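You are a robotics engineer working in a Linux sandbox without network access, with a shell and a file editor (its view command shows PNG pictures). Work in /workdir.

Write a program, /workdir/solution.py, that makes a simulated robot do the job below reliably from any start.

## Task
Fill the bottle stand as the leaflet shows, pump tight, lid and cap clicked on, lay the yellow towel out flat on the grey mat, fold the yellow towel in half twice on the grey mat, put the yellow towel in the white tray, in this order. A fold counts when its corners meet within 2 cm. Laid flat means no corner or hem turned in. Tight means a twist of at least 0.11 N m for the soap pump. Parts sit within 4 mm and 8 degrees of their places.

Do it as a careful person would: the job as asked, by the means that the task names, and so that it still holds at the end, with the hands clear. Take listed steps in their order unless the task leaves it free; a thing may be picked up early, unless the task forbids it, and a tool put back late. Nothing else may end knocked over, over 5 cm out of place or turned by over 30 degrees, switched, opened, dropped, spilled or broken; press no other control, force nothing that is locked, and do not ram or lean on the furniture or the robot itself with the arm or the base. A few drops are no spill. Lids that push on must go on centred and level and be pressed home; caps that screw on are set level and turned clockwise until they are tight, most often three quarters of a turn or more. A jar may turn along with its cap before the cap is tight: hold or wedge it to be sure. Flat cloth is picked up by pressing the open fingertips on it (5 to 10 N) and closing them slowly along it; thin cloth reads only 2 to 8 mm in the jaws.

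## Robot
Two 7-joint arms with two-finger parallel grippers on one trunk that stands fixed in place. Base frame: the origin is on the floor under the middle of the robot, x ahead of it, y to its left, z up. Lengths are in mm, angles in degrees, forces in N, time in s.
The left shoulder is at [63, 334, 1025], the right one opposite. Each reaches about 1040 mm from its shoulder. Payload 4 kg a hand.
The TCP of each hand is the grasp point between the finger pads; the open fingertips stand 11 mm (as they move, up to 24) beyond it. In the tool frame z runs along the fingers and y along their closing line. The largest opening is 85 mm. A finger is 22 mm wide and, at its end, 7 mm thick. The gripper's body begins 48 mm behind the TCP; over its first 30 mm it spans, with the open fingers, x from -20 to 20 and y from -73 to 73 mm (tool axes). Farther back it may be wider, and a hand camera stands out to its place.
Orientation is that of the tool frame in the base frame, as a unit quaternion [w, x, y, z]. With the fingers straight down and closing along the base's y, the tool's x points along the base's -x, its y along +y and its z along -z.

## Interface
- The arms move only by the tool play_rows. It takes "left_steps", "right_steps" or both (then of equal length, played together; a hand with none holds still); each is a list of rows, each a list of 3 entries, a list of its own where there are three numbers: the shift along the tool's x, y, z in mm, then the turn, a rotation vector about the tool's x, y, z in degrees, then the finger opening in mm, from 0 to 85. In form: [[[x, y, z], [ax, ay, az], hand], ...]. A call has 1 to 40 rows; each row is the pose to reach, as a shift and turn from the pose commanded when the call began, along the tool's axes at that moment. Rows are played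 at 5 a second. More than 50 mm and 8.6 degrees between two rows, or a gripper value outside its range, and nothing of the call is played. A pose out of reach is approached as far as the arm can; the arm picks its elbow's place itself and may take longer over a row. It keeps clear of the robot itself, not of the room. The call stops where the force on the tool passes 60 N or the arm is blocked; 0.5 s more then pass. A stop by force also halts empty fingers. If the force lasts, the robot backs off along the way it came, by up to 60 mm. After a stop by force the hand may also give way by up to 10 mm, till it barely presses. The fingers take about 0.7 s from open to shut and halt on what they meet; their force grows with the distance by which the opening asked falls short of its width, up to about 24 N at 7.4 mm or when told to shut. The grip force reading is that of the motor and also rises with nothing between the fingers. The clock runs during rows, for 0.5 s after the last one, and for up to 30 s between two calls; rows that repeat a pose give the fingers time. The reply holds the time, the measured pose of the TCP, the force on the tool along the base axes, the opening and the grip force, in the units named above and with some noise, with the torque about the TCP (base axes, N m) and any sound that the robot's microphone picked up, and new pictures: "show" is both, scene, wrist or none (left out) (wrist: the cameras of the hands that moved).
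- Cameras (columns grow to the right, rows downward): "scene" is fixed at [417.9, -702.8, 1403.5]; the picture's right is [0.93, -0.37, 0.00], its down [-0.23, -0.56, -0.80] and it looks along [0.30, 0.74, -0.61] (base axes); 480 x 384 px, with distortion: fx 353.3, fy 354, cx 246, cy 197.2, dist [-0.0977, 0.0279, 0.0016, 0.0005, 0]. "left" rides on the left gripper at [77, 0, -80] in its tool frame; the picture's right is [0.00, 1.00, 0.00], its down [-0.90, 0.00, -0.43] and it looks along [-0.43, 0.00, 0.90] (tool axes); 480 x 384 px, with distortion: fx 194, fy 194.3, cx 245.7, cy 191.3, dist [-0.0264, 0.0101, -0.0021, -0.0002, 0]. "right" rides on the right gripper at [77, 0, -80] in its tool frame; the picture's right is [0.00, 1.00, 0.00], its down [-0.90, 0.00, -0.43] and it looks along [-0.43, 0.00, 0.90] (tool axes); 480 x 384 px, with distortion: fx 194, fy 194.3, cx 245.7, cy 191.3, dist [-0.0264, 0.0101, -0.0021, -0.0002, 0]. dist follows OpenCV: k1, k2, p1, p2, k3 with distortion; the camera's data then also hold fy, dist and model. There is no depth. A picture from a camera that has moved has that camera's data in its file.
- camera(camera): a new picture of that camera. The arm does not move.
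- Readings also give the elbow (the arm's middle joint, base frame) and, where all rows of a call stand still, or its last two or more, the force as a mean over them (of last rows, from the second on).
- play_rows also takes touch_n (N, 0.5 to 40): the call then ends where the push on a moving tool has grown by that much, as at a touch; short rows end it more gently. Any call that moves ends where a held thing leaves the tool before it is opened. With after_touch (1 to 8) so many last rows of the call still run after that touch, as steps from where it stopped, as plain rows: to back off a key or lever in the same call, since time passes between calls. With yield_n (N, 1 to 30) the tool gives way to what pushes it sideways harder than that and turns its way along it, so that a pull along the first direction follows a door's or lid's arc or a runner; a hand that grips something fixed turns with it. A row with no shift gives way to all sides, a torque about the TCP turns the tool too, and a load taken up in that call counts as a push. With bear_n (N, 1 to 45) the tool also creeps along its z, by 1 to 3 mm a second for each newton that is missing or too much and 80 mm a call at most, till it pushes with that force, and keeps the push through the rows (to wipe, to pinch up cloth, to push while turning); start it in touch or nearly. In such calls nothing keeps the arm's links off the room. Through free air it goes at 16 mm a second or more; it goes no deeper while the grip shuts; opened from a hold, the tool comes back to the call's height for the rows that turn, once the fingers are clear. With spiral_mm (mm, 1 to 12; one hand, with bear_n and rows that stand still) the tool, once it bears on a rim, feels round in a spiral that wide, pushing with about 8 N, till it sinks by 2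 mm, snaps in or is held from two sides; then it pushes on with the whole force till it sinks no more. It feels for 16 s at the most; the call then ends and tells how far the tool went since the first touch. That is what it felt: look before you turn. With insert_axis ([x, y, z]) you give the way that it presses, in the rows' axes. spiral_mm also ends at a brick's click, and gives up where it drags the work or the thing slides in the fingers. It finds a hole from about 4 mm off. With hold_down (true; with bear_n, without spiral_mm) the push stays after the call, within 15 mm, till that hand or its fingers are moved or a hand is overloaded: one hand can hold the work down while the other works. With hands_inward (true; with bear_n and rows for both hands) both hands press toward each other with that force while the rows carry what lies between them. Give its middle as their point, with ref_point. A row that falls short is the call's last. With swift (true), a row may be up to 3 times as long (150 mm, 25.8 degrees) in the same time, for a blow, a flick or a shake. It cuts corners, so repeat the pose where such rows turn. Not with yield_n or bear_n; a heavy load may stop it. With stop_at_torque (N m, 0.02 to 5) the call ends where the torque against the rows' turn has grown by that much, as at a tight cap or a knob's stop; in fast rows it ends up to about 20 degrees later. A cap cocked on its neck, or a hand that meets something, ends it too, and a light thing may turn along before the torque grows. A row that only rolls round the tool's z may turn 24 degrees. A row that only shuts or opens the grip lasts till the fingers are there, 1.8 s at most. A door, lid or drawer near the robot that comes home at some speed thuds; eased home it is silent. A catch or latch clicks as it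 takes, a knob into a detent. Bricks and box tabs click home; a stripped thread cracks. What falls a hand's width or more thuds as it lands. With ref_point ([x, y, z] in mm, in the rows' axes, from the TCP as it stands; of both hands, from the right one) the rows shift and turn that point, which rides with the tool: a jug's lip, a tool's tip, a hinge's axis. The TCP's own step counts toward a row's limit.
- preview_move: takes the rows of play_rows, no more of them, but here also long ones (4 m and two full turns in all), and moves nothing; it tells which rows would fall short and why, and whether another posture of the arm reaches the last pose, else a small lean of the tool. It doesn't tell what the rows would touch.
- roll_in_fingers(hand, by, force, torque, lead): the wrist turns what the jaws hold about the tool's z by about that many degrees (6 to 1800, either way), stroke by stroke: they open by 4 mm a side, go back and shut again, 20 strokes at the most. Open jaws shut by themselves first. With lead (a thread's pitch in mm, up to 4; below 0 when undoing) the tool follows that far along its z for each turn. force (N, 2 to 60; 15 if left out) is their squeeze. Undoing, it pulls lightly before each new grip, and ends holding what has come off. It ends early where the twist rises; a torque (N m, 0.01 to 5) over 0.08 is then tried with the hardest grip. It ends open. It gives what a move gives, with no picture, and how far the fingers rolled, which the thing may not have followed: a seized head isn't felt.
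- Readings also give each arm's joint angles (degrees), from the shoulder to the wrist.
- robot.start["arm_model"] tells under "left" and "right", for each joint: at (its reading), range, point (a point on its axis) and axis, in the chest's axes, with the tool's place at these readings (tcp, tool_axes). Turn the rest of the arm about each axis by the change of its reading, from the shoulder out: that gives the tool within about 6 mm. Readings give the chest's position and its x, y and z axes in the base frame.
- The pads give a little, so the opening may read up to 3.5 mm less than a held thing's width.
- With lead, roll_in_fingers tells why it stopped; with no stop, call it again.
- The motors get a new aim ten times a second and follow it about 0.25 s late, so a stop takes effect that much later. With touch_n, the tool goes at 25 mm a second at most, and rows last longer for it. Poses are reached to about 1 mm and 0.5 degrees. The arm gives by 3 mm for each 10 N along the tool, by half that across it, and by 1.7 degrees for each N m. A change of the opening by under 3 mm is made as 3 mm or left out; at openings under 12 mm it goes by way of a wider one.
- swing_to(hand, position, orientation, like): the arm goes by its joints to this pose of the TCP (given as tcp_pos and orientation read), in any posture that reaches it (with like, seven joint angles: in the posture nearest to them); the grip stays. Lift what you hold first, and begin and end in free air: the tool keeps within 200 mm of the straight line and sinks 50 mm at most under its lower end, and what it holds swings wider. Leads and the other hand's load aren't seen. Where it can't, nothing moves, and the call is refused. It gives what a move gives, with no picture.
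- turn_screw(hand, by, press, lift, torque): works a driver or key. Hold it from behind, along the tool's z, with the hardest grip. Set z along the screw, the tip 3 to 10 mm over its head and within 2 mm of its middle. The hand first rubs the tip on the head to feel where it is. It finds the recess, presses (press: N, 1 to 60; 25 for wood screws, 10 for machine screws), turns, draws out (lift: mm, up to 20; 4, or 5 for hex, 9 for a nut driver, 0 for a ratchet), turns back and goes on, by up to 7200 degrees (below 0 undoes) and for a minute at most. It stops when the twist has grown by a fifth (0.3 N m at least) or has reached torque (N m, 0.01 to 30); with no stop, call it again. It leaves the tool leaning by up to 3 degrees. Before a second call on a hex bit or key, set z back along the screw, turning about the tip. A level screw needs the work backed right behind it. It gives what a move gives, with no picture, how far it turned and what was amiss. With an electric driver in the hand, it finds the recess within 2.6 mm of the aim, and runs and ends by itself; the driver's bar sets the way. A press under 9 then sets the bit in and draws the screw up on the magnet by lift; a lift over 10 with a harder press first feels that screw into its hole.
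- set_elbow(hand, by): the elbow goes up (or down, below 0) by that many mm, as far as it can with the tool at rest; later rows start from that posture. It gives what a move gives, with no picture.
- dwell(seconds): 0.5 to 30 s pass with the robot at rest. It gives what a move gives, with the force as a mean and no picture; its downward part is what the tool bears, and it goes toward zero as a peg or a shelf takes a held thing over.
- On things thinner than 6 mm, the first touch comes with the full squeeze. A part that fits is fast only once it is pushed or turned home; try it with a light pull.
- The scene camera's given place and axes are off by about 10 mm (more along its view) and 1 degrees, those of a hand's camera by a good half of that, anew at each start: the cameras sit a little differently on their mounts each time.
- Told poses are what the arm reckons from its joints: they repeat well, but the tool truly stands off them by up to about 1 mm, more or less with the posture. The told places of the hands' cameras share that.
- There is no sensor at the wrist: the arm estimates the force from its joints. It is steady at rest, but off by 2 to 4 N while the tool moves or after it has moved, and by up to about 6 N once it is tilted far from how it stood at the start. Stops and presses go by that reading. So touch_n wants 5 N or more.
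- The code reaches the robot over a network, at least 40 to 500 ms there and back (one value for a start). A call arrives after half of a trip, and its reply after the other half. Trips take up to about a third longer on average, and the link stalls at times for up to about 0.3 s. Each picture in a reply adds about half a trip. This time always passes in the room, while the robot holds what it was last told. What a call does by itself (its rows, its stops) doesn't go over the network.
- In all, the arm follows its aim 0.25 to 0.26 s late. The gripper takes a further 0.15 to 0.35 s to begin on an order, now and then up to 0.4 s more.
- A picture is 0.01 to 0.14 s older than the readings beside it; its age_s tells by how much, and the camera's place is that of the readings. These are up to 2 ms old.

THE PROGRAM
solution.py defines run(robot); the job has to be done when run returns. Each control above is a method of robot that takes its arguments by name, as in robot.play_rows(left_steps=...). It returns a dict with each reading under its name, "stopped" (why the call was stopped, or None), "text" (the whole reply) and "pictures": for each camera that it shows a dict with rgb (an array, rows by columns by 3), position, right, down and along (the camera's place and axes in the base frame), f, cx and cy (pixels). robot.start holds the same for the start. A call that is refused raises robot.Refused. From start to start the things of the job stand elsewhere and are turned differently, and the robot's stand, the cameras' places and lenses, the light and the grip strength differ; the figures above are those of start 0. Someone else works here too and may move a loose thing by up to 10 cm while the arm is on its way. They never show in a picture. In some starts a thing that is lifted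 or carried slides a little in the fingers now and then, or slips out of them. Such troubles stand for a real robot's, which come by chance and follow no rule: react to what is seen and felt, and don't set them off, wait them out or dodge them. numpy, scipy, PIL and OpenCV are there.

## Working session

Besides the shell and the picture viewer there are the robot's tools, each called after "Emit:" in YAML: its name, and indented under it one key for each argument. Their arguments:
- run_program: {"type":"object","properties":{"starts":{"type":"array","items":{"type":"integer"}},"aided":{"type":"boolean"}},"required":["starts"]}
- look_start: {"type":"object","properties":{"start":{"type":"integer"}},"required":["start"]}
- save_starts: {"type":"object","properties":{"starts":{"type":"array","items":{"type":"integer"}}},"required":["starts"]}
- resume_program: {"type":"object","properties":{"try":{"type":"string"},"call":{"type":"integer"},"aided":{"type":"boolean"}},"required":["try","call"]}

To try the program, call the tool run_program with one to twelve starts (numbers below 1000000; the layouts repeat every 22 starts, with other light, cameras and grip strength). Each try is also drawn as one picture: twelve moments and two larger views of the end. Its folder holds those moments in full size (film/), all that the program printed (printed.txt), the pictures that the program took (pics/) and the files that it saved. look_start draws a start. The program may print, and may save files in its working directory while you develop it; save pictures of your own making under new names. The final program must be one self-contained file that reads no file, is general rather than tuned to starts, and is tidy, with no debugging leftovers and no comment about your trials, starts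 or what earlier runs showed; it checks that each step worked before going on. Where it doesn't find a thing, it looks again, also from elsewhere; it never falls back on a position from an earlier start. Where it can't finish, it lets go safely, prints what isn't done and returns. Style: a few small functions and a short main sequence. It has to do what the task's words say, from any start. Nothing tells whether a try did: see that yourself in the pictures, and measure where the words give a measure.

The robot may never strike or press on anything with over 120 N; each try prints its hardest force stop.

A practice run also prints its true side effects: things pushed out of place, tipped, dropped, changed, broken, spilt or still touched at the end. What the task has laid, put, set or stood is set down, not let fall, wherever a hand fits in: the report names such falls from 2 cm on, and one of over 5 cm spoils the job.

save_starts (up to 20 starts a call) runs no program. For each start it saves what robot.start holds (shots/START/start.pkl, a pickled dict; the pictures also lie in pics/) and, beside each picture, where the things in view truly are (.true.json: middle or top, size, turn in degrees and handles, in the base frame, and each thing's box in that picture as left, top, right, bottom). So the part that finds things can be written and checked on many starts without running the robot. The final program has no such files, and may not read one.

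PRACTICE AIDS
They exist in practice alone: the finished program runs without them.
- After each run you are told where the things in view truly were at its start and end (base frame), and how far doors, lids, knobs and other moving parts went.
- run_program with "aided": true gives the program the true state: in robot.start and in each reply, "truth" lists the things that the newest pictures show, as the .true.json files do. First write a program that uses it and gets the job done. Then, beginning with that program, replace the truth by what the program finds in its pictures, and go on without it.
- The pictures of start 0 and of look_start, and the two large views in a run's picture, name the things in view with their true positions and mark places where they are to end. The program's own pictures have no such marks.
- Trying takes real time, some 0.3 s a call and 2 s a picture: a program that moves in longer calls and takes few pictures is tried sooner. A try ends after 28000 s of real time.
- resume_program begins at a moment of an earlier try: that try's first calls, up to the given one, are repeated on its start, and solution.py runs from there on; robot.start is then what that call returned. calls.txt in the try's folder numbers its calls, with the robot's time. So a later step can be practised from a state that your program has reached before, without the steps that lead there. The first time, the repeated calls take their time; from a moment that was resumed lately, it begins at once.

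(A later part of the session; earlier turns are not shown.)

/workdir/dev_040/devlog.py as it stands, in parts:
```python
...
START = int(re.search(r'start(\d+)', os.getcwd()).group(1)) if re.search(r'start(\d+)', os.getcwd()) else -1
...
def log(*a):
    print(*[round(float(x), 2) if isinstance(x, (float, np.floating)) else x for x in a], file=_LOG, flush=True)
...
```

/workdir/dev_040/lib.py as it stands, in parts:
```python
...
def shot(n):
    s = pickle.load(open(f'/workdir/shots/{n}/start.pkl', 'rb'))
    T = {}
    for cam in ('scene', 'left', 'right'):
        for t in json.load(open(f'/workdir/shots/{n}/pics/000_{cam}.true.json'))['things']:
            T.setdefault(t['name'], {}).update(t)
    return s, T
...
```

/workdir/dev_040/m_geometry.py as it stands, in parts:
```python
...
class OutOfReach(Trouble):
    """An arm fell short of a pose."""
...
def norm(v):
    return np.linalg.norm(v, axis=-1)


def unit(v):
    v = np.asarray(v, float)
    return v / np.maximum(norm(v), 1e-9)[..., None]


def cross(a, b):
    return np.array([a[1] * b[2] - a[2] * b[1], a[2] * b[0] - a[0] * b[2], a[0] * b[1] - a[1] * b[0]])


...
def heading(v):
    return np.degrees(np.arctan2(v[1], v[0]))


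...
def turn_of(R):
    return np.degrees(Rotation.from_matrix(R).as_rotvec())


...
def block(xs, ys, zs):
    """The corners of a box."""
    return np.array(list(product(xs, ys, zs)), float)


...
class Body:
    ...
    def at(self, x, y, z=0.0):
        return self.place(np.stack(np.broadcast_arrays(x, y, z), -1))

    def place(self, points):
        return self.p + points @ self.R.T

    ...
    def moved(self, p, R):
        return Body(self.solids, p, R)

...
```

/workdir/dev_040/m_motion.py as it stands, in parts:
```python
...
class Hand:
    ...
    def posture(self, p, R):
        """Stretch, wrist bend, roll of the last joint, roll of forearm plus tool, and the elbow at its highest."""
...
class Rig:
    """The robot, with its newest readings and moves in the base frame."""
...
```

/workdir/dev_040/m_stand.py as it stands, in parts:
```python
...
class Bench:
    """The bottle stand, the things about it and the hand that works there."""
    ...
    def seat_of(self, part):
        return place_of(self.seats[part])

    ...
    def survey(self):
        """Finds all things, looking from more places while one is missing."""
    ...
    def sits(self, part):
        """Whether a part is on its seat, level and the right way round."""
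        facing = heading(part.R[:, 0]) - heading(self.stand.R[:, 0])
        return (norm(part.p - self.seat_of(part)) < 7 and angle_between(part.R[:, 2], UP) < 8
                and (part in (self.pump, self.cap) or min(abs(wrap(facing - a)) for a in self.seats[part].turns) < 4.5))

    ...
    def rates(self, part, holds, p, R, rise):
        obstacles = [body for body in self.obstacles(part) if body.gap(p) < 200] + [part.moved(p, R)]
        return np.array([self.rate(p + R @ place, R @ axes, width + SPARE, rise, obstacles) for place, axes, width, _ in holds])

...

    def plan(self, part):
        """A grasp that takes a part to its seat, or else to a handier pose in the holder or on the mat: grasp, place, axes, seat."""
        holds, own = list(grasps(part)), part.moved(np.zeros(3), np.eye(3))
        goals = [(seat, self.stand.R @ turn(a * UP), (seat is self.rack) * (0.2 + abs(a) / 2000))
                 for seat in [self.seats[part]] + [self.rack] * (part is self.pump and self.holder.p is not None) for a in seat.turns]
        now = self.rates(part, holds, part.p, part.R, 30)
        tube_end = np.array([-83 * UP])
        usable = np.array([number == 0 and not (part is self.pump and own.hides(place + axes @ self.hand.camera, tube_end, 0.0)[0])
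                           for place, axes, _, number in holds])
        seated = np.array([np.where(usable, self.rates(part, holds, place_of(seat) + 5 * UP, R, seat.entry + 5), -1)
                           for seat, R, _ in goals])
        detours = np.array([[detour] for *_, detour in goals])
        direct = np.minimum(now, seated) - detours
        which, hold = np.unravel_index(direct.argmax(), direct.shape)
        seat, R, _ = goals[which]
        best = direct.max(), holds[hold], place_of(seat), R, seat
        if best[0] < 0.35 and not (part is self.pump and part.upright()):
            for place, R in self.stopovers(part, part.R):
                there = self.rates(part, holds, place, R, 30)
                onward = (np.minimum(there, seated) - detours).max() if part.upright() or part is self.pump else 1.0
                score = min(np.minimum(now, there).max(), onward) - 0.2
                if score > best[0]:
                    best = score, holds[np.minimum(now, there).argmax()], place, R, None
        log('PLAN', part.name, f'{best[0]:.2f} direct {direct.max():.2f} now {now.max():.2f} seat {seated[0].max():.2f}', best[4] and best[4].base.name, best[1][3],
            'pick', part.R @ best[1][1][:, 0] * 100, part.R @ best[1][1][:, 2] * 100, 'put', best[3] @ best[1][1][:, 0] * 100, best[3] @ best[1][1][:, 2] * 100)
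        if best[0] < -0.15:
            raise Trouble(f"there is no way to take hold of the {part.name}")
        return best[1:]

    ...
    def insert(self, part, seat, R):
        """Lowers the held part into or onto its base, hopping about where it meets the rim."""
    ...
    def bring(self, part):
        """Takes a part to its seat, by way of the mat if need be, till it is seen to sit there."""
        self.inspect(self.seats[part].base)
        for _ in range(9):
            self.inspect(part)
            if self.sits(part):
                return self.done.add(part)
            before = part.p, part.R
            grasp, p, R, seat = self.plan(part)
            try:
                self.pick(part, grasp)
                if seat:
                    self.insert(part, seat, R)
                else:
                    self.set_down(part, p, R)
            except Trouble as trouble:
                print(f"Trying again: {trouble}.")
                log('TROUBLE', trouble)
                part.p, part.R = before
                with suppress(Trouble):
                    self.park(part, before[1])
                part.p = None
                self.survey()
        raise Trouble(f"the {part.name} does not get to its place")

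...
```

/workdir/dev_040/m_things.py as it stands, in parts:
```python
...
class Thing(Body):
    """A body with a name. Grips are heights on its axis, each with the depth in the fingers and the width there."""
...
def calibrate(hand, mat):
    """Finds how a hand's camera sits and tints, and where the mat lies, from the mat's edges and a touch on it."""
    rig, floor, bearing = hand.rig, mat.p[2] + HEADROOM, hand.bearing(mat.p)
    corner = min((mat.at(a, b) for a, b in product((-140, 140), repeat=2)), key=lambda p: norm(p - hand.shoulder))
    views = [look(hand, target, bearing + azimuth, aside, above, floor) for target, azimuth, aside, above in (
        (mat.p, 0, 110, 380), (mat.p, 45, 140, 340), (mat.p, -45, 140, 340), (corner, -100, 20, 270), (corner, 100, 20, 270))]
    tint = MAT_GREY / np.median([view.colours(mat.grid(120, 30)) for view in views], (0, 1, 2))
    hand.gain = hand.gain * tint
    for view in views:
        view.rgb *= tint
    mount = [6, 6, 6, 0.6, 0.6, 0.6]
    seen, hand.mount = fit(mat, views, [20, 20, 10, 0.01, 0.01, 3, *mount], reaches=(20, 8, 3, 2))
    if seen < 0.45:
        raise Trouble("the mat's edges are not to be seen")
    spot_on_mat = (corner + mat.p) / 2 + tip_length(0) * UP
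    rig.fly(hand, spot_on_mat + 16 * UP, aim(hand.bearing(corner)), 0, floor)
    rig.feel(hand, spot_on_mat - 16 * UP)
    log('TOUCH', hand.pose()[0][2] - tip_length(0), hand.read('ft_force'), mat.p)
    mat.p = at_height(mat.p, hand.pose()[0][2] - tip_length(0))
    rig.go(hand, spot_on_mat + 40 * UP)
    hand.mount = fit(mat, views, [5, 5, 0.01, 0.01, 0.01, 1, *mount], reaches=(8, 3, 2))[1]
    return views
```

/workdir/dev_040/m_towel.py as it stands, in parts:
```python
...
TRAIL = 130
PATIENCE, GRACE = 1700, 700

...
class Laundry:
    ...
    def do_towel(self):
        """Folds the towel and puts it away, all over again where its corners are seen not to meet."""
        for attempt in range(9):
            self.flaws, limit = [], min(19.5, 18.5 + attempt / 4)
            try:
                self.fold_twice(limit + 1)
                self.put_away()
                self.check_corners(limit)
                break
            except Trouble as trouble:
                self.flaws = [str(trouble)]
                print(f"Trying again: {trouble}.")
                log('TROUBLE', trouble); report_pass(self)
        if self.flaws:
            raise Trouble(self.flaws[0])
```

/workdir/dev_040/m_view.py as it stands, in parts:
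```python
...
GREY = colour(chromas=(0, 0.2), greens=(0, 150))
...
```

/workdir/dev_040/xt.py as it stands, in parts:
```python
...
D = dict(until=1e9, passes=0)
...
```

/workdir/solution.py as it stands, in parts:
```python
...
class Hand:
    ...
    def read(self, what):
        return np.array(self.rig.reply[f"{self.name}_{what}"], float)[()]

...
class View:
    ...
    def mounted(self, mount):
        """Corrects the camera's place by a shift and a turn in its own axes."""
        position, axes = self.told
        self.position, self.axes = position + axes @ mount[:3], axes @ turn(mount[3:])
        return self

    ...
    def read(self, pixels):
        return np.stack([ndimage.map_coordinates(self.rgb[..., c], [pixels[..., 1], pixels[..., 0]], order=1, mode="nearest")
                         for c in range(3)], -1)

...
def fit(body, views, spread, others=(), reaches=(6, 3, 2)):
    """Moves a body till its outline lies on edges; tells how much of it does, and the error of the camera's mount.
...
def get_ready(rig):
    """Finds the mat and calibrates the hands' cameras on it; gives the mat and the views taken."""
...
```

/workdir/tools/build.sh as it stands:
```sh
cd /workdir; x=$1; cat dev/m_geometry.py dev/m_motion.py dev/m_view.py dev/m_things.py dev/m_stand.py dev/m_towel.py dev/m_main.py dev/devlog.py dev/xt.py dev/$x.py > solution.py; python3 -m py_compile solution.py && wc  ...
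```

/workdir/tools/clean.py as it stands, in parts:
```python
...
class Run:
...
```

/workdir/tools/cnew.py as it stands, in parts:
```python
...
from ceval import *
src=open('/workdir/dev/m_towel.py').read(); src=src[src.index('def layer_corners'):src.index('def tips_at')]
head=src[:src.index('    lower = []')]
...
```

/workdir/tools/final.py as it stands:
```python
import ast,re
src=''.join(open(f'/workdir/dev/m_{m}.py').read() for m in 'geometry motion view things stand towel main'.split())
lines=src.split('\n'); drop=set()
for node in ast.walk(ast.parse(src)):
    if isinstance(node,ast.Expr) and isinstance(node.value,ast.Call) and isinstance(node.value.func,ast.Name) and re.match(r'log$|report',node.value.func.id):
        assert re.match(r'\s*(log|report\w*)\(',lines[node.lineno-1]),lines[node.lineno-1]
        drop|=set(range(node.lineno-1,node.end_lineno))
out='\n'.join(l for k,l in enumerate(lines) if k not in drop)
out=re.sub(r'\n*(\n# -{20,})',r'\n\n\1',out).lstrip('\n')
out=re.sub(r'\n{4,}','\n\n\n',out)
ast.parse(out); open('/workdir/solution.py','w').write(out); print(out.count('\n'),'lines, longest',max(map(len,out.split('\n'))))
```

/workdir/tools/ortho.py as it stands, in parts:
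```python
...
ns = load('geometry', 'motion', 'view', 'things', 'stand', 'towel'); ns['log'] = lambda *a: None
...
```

```bash
cd /workdir; python3 - <<'E'
def edit(p,*pairs):
    s=open(p).read()
    for a,b in pairs:
        assert s.count(a)==1,(p,s.count(a),a); s=s.replace(a,b)
    open(p,'w').write(s)
edit('dev/m_things.py',
('''    mount = [6, 6, 6, 0.6, 0.6, 0.6]
    seen, hand.mount = fit(mat, views, [20, 20, 10, 0.01, 0.01, 3, *mount], reaches=(20, 8, 3, 2))
''','''    mount, rough, fits = [6, 6, 6, 0.6, 0.6, 0.6], mat.moved(mat.p, mat.R), []
    for shift in product((0, 30, -30), repeat=2):
        mat.p, mat.R = rough.at(*shift), rough.R
        fits.append((*fit(mat, views, [20, 20, 10, 0.01, 0.01, 3, *mount], reaches=(20, 8, 3, 2)), mat.p, mat.R))
        if fits[-1][0] > 0.8:
            break
        for view in views:
            view.mounted(hand.mount)
    seen, hand.mount, mat.p, mat.R = max(fits, key=itemgetter(0))
    log('MAT', hand.name, [round(f[0], 2) for f in fits], mat.p, hand.mount)
'''))
edit('dev/m_stand.py',
('''    def plan(self, part):
''','''    def plan(self, part, barred):
'''),
('''        now = self.rates(part, holds, part.p, part.R, 30)
''','''        now = self.rates(part, holds, part.p, part.R, 30)
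        now -= [sum(norm(turn_of(part.R @ axes @ R.T)) < 25 for R in barred) for _, axes, *_ in holds]
'''),
('''        self.inspect(self.seats[part].base)
        for _ in range(9):
            self.inspect(part)
            if self.sits(part):''','''        self.inspect(self.seats[part].base)
        barred = []
        for _ in range(9):
            self.inspect(part)
            if self.sits(part):'''),
("grasp, p, R, seat = self.plan(part)","grasp, p, R, seat = self.plan(part, barred)"),
('''                log('TROUBLE', trouble)
                part.p, part.R = before
''','''                log('TROUBLE', trouble)
                part.p, part.R = before
                barred += [part.R @ grasp[1]] * (isinstance(trouble, OutOfReach) and not self.hold)
'''))
E
grep -n "self.plan(" dev/m_stand.py; grep -n "def moved" -A3 dev/m_geometry.py; grep -n "def at" -A3 dev/m_geometry.py; grep -n "def let_go" -A10 dev/m_stand.py
cat > dev/x27.py <<'E'

def job(robot, rig):
    _play = rig.play
    def play(*a, **k):
        if time.time() - robot.t0 > 330: raise TimeoutError
        return _play(*a, **k)
    rig.play = play
    mat, views = get_ready(rig); log('READY', mat.p)
    if START != 228: return
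    B = Bench(rig, mat, views); B.survey()
    for part in (B.jar, B.gargle, B.soap): log('AT', part.name, part.p)
    _plan, _inspect = B.plan, B.inspect
    def plan(part, barred):
        kept = B.soap.p, B.soap.R
        B.soap.p, B.soap.R = B.seat_of(B.soap), B.stand.R
        try: return _plan(part, barred)
        finally: B.soap.p, B.soap.R = kept
    B.plan = plan
    B.inspect = lambda t: t is B.pump and _inspect(t)
    B.survey = lambda: None
    def stop(*a): log('PICKED'); raise TimeoutError
    B.insert = B.set_down = stop
    _park = B.park
    def park(part, rested): _park(part, rested); D['p'] = part.p, part.R
    def inspect(t):
        if t is B.pump:
            if t.p is None: t.p, t.R = D['p']
            else: _inspect(t)
    B.park, B.inspect = park, inspect
    B.bring(B.pump)
E
for r in 038 040; do echo == $r; cat runs/${r}_start*/printed.txt | grep Trying | cut -c15-70 | sort | uniq -c | sort -rn | head -8; done
python3 tools/final.py; cp solution.py solution_041.py; bash tools/build.sh x27
```

```text
420:            grasp, p, R, seat = self.plan(part, barred)
149:    def moved(self, p, R):
150-        return Body(self.solids, p, R)
151-
152-    def points(self):
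67:def at_height(p, z):
68-    return np.array([p[0], p[1], z], float)
69-
70-
--
140:    def at(self, x, y, z=0.0):
141-        return self.place(np.stack(np.broadcast_arrays(x, y, z), -1))
142-
143-    def place(self, points):
344:    def let_go(self):
345-        hand, self.hold = self.hand, None
346-        self.rig.go(hand, opening=min(85, hand.read("width") + SPARE))
347-        clear = hand.p - RUN_IN * hand.R[:, 2]
348-        way = chain([hand.p, clear, at_height(clear, max(clear[2] + 20, self.table + HEADROOM + 30))], 4)
349-        self.rig.follow({hand: [(p, hand.within_reach(p, hand.R), None) for p in way]})
350-
351-    def set_down(self, part, p, R):
352-        """Puts the held part on a free place."""
353-        self.carry(part, p + 18 * UP, R)
354-        self.rig.feel(self.hand, self.hand.p - 32 * UP)
== 038
      5 the corners of the first fold do not meet.
      3 the first fold leaves too little play for the second.
      2 the soap bottle has moved.
      2 the corners of the second fold do not meet.
      2 a move stopped: stopped in row 7 (left hand): the held t
      1 the towel does not lie folded.
      1 the freshener jar has moved.
      1 the fingers missed the towel.
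== 040
     13 the corners of the second fold are not seen to meet.
     11 the arm finds no way.
     10 the corners of the first fold do not meet.
      4 the fingers missed the towel.
      2 the towel has slipped out of the fingers.
      2 the dosing cap has moved.
      1 the towel does not lie flat.
      1 the freshener jar has moved.
2036 lines, longest 138
2206 solution.py
```

Emit:
run_program:
  starts: [228,230]
  aided: true

```text
start 228: the program ran to its end; ended at 111 s after 48 calls; force stops 0; side effects: ws pump is still touched; picture: runs/041_start228/film.png
truly, at the start (base frame, mm): soap bottle middle [655.0, 498.0, 791.0], turned -90.0 degrees; freshener jar middle [569.0, 585.0, 767.0], turned -96.0 degrees; gargle bottle middle [630.0, 341.0, 784.0], turned -102.0 degrees; soap pump middle [487.0, 556.0, 752.0], turned 155.0 degrees; vented lid middle [567.0, 498.0, 749.0], turned -141.0 degrees; dosing cap middle [536.0, 361.0, 752.0], turned -123.0 degrees; yellow towel middle [943.0, -196.0, 760.0], its own corners [[909.0, -218.0, 743.0], [985.0, -288.0, 743.0], [978.0, -51.0, 744.0], [808.0, -168.0, 743.0]], 35% lying open; grey mat top [715.0, 90.0, 744.0], turned -90.0 degrees; white tray top [637.0, -283.0, 744.0], turned -88.0 degrees; pump holder middle [655.0, 410.0, 791.0], turned -90.0 degrees; bottle stand middle [760.0, 413.0, 753.0], turned -90.0 degrees; white tray middle [637.0, -283.0, 752.0], turned -88.0 degrees
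truly, at the end (base frame, mm): soap bottle middle [655.0, 498.0, 791.0], turned -90.0 degrees; freshener jar middle [569.0, 585.0, 767.0], turned -96.0 degrees; gargle bottle middle [630.0, 341.0, 784.0], turned -102.0 degrees; soap pump middle [488.0, 556.0, 752.0], turned 156.0 degrees; vented lid middle [567.0, 498.0, 749.0], turned -141.0 degrees; dosing cap middle [536.0, 361.0, 752.0], turned -123.0 degrees; yellow towel middle [943.0, -196.0, 760.0], its own corners [[909.0, -218.0, 743.0], [985.0, -288.0, 743.0], [978.0, -51.0, 744.0], [808.0, -168.0, 743.0]], 35% lying open; grey mat top [715.0, 90.0, 744.0], turned -90.0 degrees; white tray top [637.0, -283.0, 744.0], turned -88.0 degrees; pump holder middle [655.0, 410.0, 791.0], turned -90.0 degrees; bottle stand middle [760.0, 413.0, 753.0], turned -90.0 degrees; white tray middle [637.0, -283.0, 752.0], turned -88.0 degrees

start 230: the program ran to its end; ended at 75 s after 30 calls; force stops 0; side effects: none; picture: runs/041_start230/film.png
truly, at the start (base frame, mm): soap bottle middle [695.0, 632.0, 791.0], turned -168.0 degrees; freshener jar middle [594.0, 623.0, 767.0], turned -24.0 degrees; gargle bottle middle [660.0, 328.0, 784.0], turned -90.0 degrees; soap pump middle [653.0, 480.0, 752.0], turned 164.0 degrees; vented lid middle [560.0, 431.0, 749.0], turned -89.0 degrees; dosing cap middle [572.0, 360.0, 752.0], turned 174.0 degrees; yellow towel middle [917.0, -198.0, 759.0], its own corners [[883.0, -223.0, 743.0], [926.0, -299.0, 743.0], [996.0, -85.0, 745.0], [785.0, -95.0, 749.0]], 37% lying open; grey mat top [715.0, 90.0, 744.0], turned -90.0 degrees; white tray top [645.0, -245.0, 744.0], turned -90.0 degrees; white tray middle [645.0, -245.0, 752.0],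 turned -90.0 degrees; pump holder middle [652.0, 395.0, 791.0], turned -86.0 degrees; bottle stand middle [760.0, 413.0, 753.0], turned -90.0 degrees
truly, at the end (base frame, mm): soap bottle middle [695.0, 632.0, 791.0], turned -168.0 degrees; freshener jar middle [594.0, 623.0, 767.0], turned -24.0 degrees; gargle bottle middle [660.0, 328.0, 784.0], turned -90.0 degrees; soap pump middle [653.0, 480.0, 752.0], turned 164.0 degrees; vented lid middle [560.0, 431.0, 749.0], turned -89.0 degrees; dosing cap middle [572.0, 360.0, 752.0], turned 174.0 degrees; yellow towel middle [917.0, -198.0, 759.0], its own corners [[883.0, -223.0, 743.0], [926.0, -299.0, 743.0], [996.0, -85.0, 745.0], [785.0, -95.0, 749.0]], 37% lying open; grey mat top [715.0, 90.0, 744.0], turned -90.0 degrees; white tray top [645.0, -245.0, 744.0], turned -90.0 degrees; pump holder middle [652.0, 395.0, 791.0], turned -86.0 degrees; white tray middle [645.0, -245.0, 752.0], turned -90.0 degrees; bottle stand middle [760.0, 413.0, 753.0], turned -90.0 degrees
```

```bash
cd /workdir; cp solution_041.py solution.py; for s in 228 230; do echo == $s; grep -vE '^#' runs/041_start$s/log.txt | cut -c1-230 | tail -22; tail -1 runs/041_start$s/calls.txt; done
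```

```text
== 228
TOUCH 743.42 [ 2.1 -2.  -1.5] [715.5  91.9 742. ]
MAT left [np.float64(0.99)] [716.2  90.1 744.4] [ -1.5   3.8 -12.9   0.3  -0.7   0.6]
TOUCH 743.82 [-1.4  1.2  1.8] [716.2  90.1 744.4]
READY [716.2  90.1 743.8]
CONFIRM bottle stand 0.82 [-0.  -0.8  0. ] [-0. -0.  0.]
SEARCH soap bottle 0.61 [656.5 498.4 739.8] [100.   -0.5   0. ] [ -0.  -0. 100.]
SEARCH freshener jar 0.84 [570.  585.3 739.8] [99.9  3.5  0. ] [ -0.  -0. 100.]
SEARCH gargle bottle 0.63 [630.6 340.8 739.8] [98.3 18.5  0. ] [ -0.   0. 100.]
SEARCH dosing cap 0.87 [537.1 360.7 739.8] [100.    0.9   0. ] [ -0.   0. 100.]
SEARCH vented lid 0.81 [568.1 498.1 739.8] [100.   1.  -0.] [  0.  -0. 100.]
SEARCH soap pump 0.64 [502.8 567.4 756.7] [ 86.8 -39.6  30. ] [42.  90.7 -1.8]
SEARCH pump holder 0.75 [656.1 410.  739.8] [ 99.4 -10.6   0. ] [ -0.  -0. 100.]
AT freshener jar [570.  585.3 739.8]
AT gargle bottle [630.6 340.8 739.8]
AT soap bottle [656.5 498.4 739.8]
CONFIRM soap pump 0.71 [-0.3 -0.2 -0.3] [ 0.5  0.3 -0.5]
TRUTH inspect soap pump err [ 0.6 -0.1  2. ] yaw 89.92 true [487.0, 556.0, 752.0] 155.0 90
PLAN soap pump 0.31 direct -0.10 now 0.80 seat -1.00 None 1 pick [42.7 90.4 -1.2] [  -0.5   -1.1 -100. ] put [42.7 90.4 -1.2] [  -0.5   -1.1 -100. ]
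UNMOVED soap pump 0.59 [-0.3  0.3 -0. ]
GRIP soap pump 5.2 18.8 [-1.1  0.4  0.4] [ 0.2 -0.1 -0.8]
PICKED
TIME
48 110.5 s play_rows
== 230
MAT right [np.float64(0.41), np.float64(0.9)] [716.   89.5 742.8] [-0.7  0.2  6.3  0.5  0.  -0.2]
TOUCH 743.82 [ 0.7 -1.4  1.5] [716.   89.5 742.8]
MAT left [np.float64(0.93)] [715.   91.1 744.8] [-1.2  0.2 -7.2 -0.1 -0.4 -0.4]
TOUCH 743.92 [-0.2 -0.2  1.4] [715.   91.1 744.8]
READY [715.1  91.1 743.9]
30 74.7 s play_rows
```

```bash
cd /workdir; python3 - <<'E'
p='dev/m_towel.py'; s=open(p).read()
for a,b in (("PATIENCE, GRACE = 1700, 700","PATIENCE, GRACE = 3200, 900"),("        for attempt in range(9):\n            self.flaws","        for attempt in range(16):\n            self.flaws")):
    assert s.count(a)==1,a; s=s.replace(a,b)
open(p,'w').write(s)
E
python3 tools/final.py; cat > tools/m228.py <<'E'
import sys,types,time; sys.path.insert(0,'/workdir/tools')
from ortho import *
ns['log']=lambda *a: print('  ',*a)
globals().update({k:v for k,v in ns.items() if not k.startswith('__')}); np.set_printoptions(precision=1,suppress=True)
s,T=shot(8); rig=Rig(types.SimpleNamespace(start=s))
mat=Thing('grey mat',[(block((-190,190),(-190,190),(-4,0)),GREY)],sides=4); mat.p=np.array([716,90,743.8]); mat.R=np.eye(3)
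def fs(stand,*a): stand.p,stand.R=np.array([760,412.5,739.8]),np.eye(3)
ns['find_stand']=fs; B=Bench(rig,mat,[])
for t in (B.jar,B.gargle,B.soap): t.p,t.R=B.seat_of(t),B.stand.R
for t,p in ((B.cap,(537,361)),(B.lid,(568,498)),(B.holder,(656,410))): t.p,t.R=np.array([*p,739.8]),np.eye(3)
x,z=unit(np.array([86.8,-39.6,30.])),unit(np.array([42,90.7,-1.8])); y=unit(np.cross(z,x)); P=np.array([502.8,567.4,756.7]),np.c_[np.cross(y,z),y,z]
B.pump.p,B.pump.R=P
def inspect(t):
    if t is B.pump: t.p,t.R=P
def pick(part,grasp):
    p,R=part.place(grasp[0]),part.R@grasp[1]; print('PICK',p,'az',round(heading(R[:,0])),'z',R[:,2]*100,'posture',np.array(B.hand.posture(p,R)[:4]))
    D.append(1)
    if len(D)>3: raise SystemExit
    raise OutOfReach('the arm finds no way')
D=[]; B.inspect,B.pick,B.survey,B.let_go,B.sits=inspect,pick,lambda:None,lambda:None,lambda p:False
B.bring(B.pump)
E
timeout 150 python3 tools/m228.py
```

```text
2036 lines, longest 138
   PLAN soap pump 0.48 direct 0.48 now 0.80 seat -1.00 pump holder 0 pick [-32.6 -70.5  63. ] [-26.5 -57.1 -77.7] put [-13.4 -60.1 -78.8] [ 17.1  76.9 -61.6]
PICK [512.5 588.4 770.2] az -115 z [-26.5 -57.1 -77.7] posture [688.6 100.5 156.2 139.2]
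Trying again: the arm finds no way.
   TROUBLE the arm finds no way
   PLAN soap pump 0.42 direct 0.42 now 0.80 seat -1.00 pump holder 0 pick [ 41.2  89.1 -19.1] [ -8.  -17.4 -98.2] put [ 3.8 17.  98.5] [ 21.4  96.1 -17.4]
PICK [509.3 581.4 773.8] az 65 z [ -8.  -17.4 -98.2] posture [566.1  57.7 -29.2 -35.7]
Trying again: the arm finds no way.
   TROUBLE the arm finds no way
   PLAN soap pump 0.42 direct 0.42 now 0.80 seat -1.00 pump holder 0 pick [-41.2 -89.1  19.1] [ -8.  -17.4 -98.2] put [ -3.8 -17.  -98.5] [ 21.4  96.1 -17.4]
PICK [509.3 581.4 773.8] az -115 z [ -8.  -17.4 -98.2] posture [566.1  57.7 150.8 144.3]
Trying again: the arm finds no way.
   TROUBLE the arm finds no way
   PLAN soap pump 0.31 direct -0.42 now 0.75 seat -1.00 None 0 pick [38.4 82.9 40.6] [ 17.1  36.9 -91.4] put [38.4 82.9 40.6] [ 17.1  36.9 -91.4]
PICK [504.8 571.8 772.6] az 65 z [ 17.1  36.9 -91.4] posture [414.6  19.5 -90.6 -43.9]
```

```bash
cd /workdir; cat > tools/mcal.py <<'E'
import sys; sys.path.insert(0,'/workdir/tools')
from clean import *
for st in (221,225,238,241,223,226):
    r=Run(f'040_start{st}')
    for hand in r.mount:
        views=[r.view(k) for k in [k for k,p in enumerate(r.pics) if p[1]==hand][:5]]
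        for v in views: v.mounted(np.zeros(6))
        m=Thing('grey mat', [(block((-190, 190), (-190, 190), (-4, 0)), GREY)], sides=4); m.p=r.mat.p+(6,-6,0); m.R=r.mat.R
        print(st,hand,round(fit(m,views,[20,20,10,.01,.01,3,6,6,6,.6,.6,.6],reaches=(20,8,3,2))[0],2),(m.p-r.mat.p).round(1),flush=True)
E
timeout 90 python3 tools/mcal.py; grep -n "def mounted" -A7 dev/m_view.py
```

```text
221 right 0.92 [ 0.4  1.  -2.4]
221 left 0.94 [-0.   0.   0.2]
225 right 0.97 [-0.1 -0.3 -1.2]
225 left 0.99 [-0.1 -0.1  0.7]
238 right 0.87 [ 0.  -0.  -0.8]
241 right 0.98 [ 0.  -0.  -0.3]
223 right 0.93 [ 1.3  0.9 -1.4]
223 left 0.93 [-0.   0.   0.9]
226 right 1.0 [ 0.7 -0.2 -1.2]
226 left 0.99 [ 0.  -0.  -0.1]
40:    def mounted(self, mount):
41-        """Corrects the camera's place by a shift and a turn in its own axes."""
42-        position, axes = self.told
43-        self.position, self.axes = position + axes @ mount[:3], axes @ turn(mount[3:])
44-        return self
45-
46-    def project(self, points):
47-        local = (points - self.position) @ self.axes
```

```bash
cd /workdir; python3 - <<'E'
p='dev/m_stand.py'; s=open(p).read()
a='''in the holder or on the mat: grasp, place, axes, seat."""\n'''
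assert s.count(a)==1
s=s.replace(a,'''in the holder or on the mat: grasp, place, axes, seat.

        Grasps are passed over that have about the barred axes, which the arm could not get to.
        """\n''')
open(p,'w').write(s)
import numpy as np
C={221:[[694,-168],[696,-156],[684,-168],[698,-170]],223:[[693,-177],[693,-185],[680,-179],[696,-172]],224:[[705,-177],[707,-180],[694,-179],[707,-172]],225:[[693,-353],[701,-343],[688,-359],[695,-345]],226:[[677,-169],[674,-170],[679,-167],[693,-162]],227:[[704,-201],[705,-191],[694,-197],[708,-195]],228:[[700,-214],[702,-187],[708,-205],[711,-201]],229:[[705,-210],[704,-204],[689,-211],[707,-206]],238:[[303,-698],[280,-703],[290,-709],[300,-699]],241:[[302,-724],[306,-719],[306,-715],[297,-704]]}
for k,c in C.items(): c=np.array(c); print(k,np.linalg.norm(c[:,None]-c,axis=-1).max().round(1),end='; ')
E
echo; python3 tools/final.py; python3 -m py_compile solution.py && python3 -c "
import solution; print(solution.run, solution.PATIENCE)"; diff solution_040.py solution.py; grep -nE '(^|[^.])\blog\(|report|open\(|pickle|truth|#' solution.py | grep -v '# -----' | head -20; timeout 100 python3 tools/plantest.py | tail -4
```

```text
221 17.0; 223 17.5; 224 14.8; 225 20.6; 226 20.6; 227 14.1; 228 27.1; 229 18.7; 238 23.5; 241 20.6; 
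2039 lines, longest 138
<function run at 0x7f8a3b807d80> 3200
690,691c690,698
<     mount = [6, 6, 6, 0.6, 0.6, 0.6]
<     seen, hand.mount = fit(mat, views, [20, 20, 10, 0.01, 0.01, 3, *mount], reaches=(20, 8, 3, 2))
---
>     mount, rough, fits = [6, 6, 6, 0.6, 0.6, 0.6], mat.moved(mat.p, mat.R), []
>     for shift in product((0, 30, -30), repeat=2):
>         mat.p, mat.R = rough.at(*shift), rough.R
>         fits.append((*fit(mat, views, [20, 20, 10, 0.01, 0.01, 3, *mount], reaches=(20, 8, 3, 2)), mat.p, mat.R))
>         if fits[-1][0] > 0.8:
>             break
>         for view in views:
>             view.mounted(hand.mount)
>     seen, hand.mount, mat.p, mat.R = max(fits, key=itemgetter(0))
963,964c970,974
<     def plan(self, part):
<         """A grasp that takes a part to its seat, or else to a handier pose in the holder or on the mat: grasp, place, axes, seat."""
---
>     def plan(self, part, barred):
>         """A grasp that takes a part to its seat, or else to a handier pose in the holder or on the mat: grasp, place, axes, seat.
> 
>         Grasps are passed over that have about the barred axes, which the arm could not get to.
>         """
968a979
>         now -= [sum(norm(turn_of(part.R @ axes @ R.T)) < 25 for R in barred) for _, axes, *_ in holds]
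1102a1114
>         barred = []
1108c1120
<             grasp, p, R, seat = self.plan(part)
---
>             grasp, p, R, seat = self.plan(part, barred)
1117a1130
>                 barred += [part.R @ grasp[1]] * (isinstance(trouble, OutOfReach) and not self.hold)
1222c1235
< PATIENCE, GRACE = 1700, 700
---
> PATIENCE, GRACE = 3200, 900
1964c1977
<         for attempt in range(9):
---
>         for attempt in range(16):
855:    # Seeing
941:    # Planning
1001:    # Handling
1527:    # Handling
1623:    # Laying out
1782:    # Folding
1893:    # Putting away
    PLAN tray 0.4 right -65 0 -17 [171.0, -713.0, 775.0]
    17.4 s [[-87.0, 66.0], [73.0, 80.0], [86.0, -66.0], [-72.0, -80.0]]
    PLAN unfold 0 0.386 ['right'] [[545.0, -337.0], [333.0, -549.0]]
    PLAN lay 0 0.27199999999999996 [[545.0, -337.0], [333.0, -549.0]] [('left', -46, True, [319.0, -497.0, 774.0]), ('right', -45, True, [479.0, -665.0, 775.0])]
```

View /workdir/runs/040_start226/film.png

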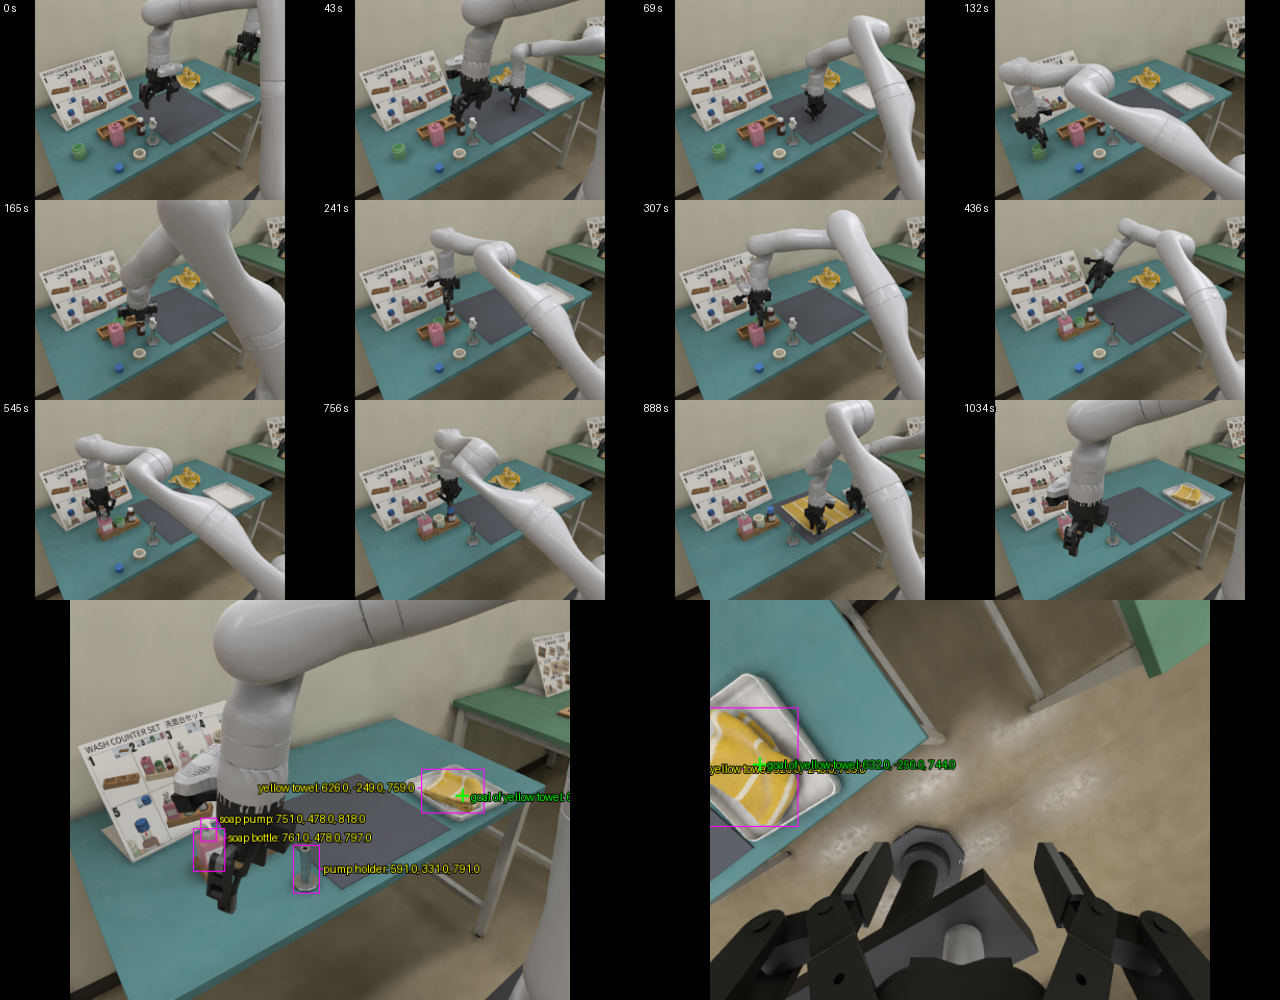

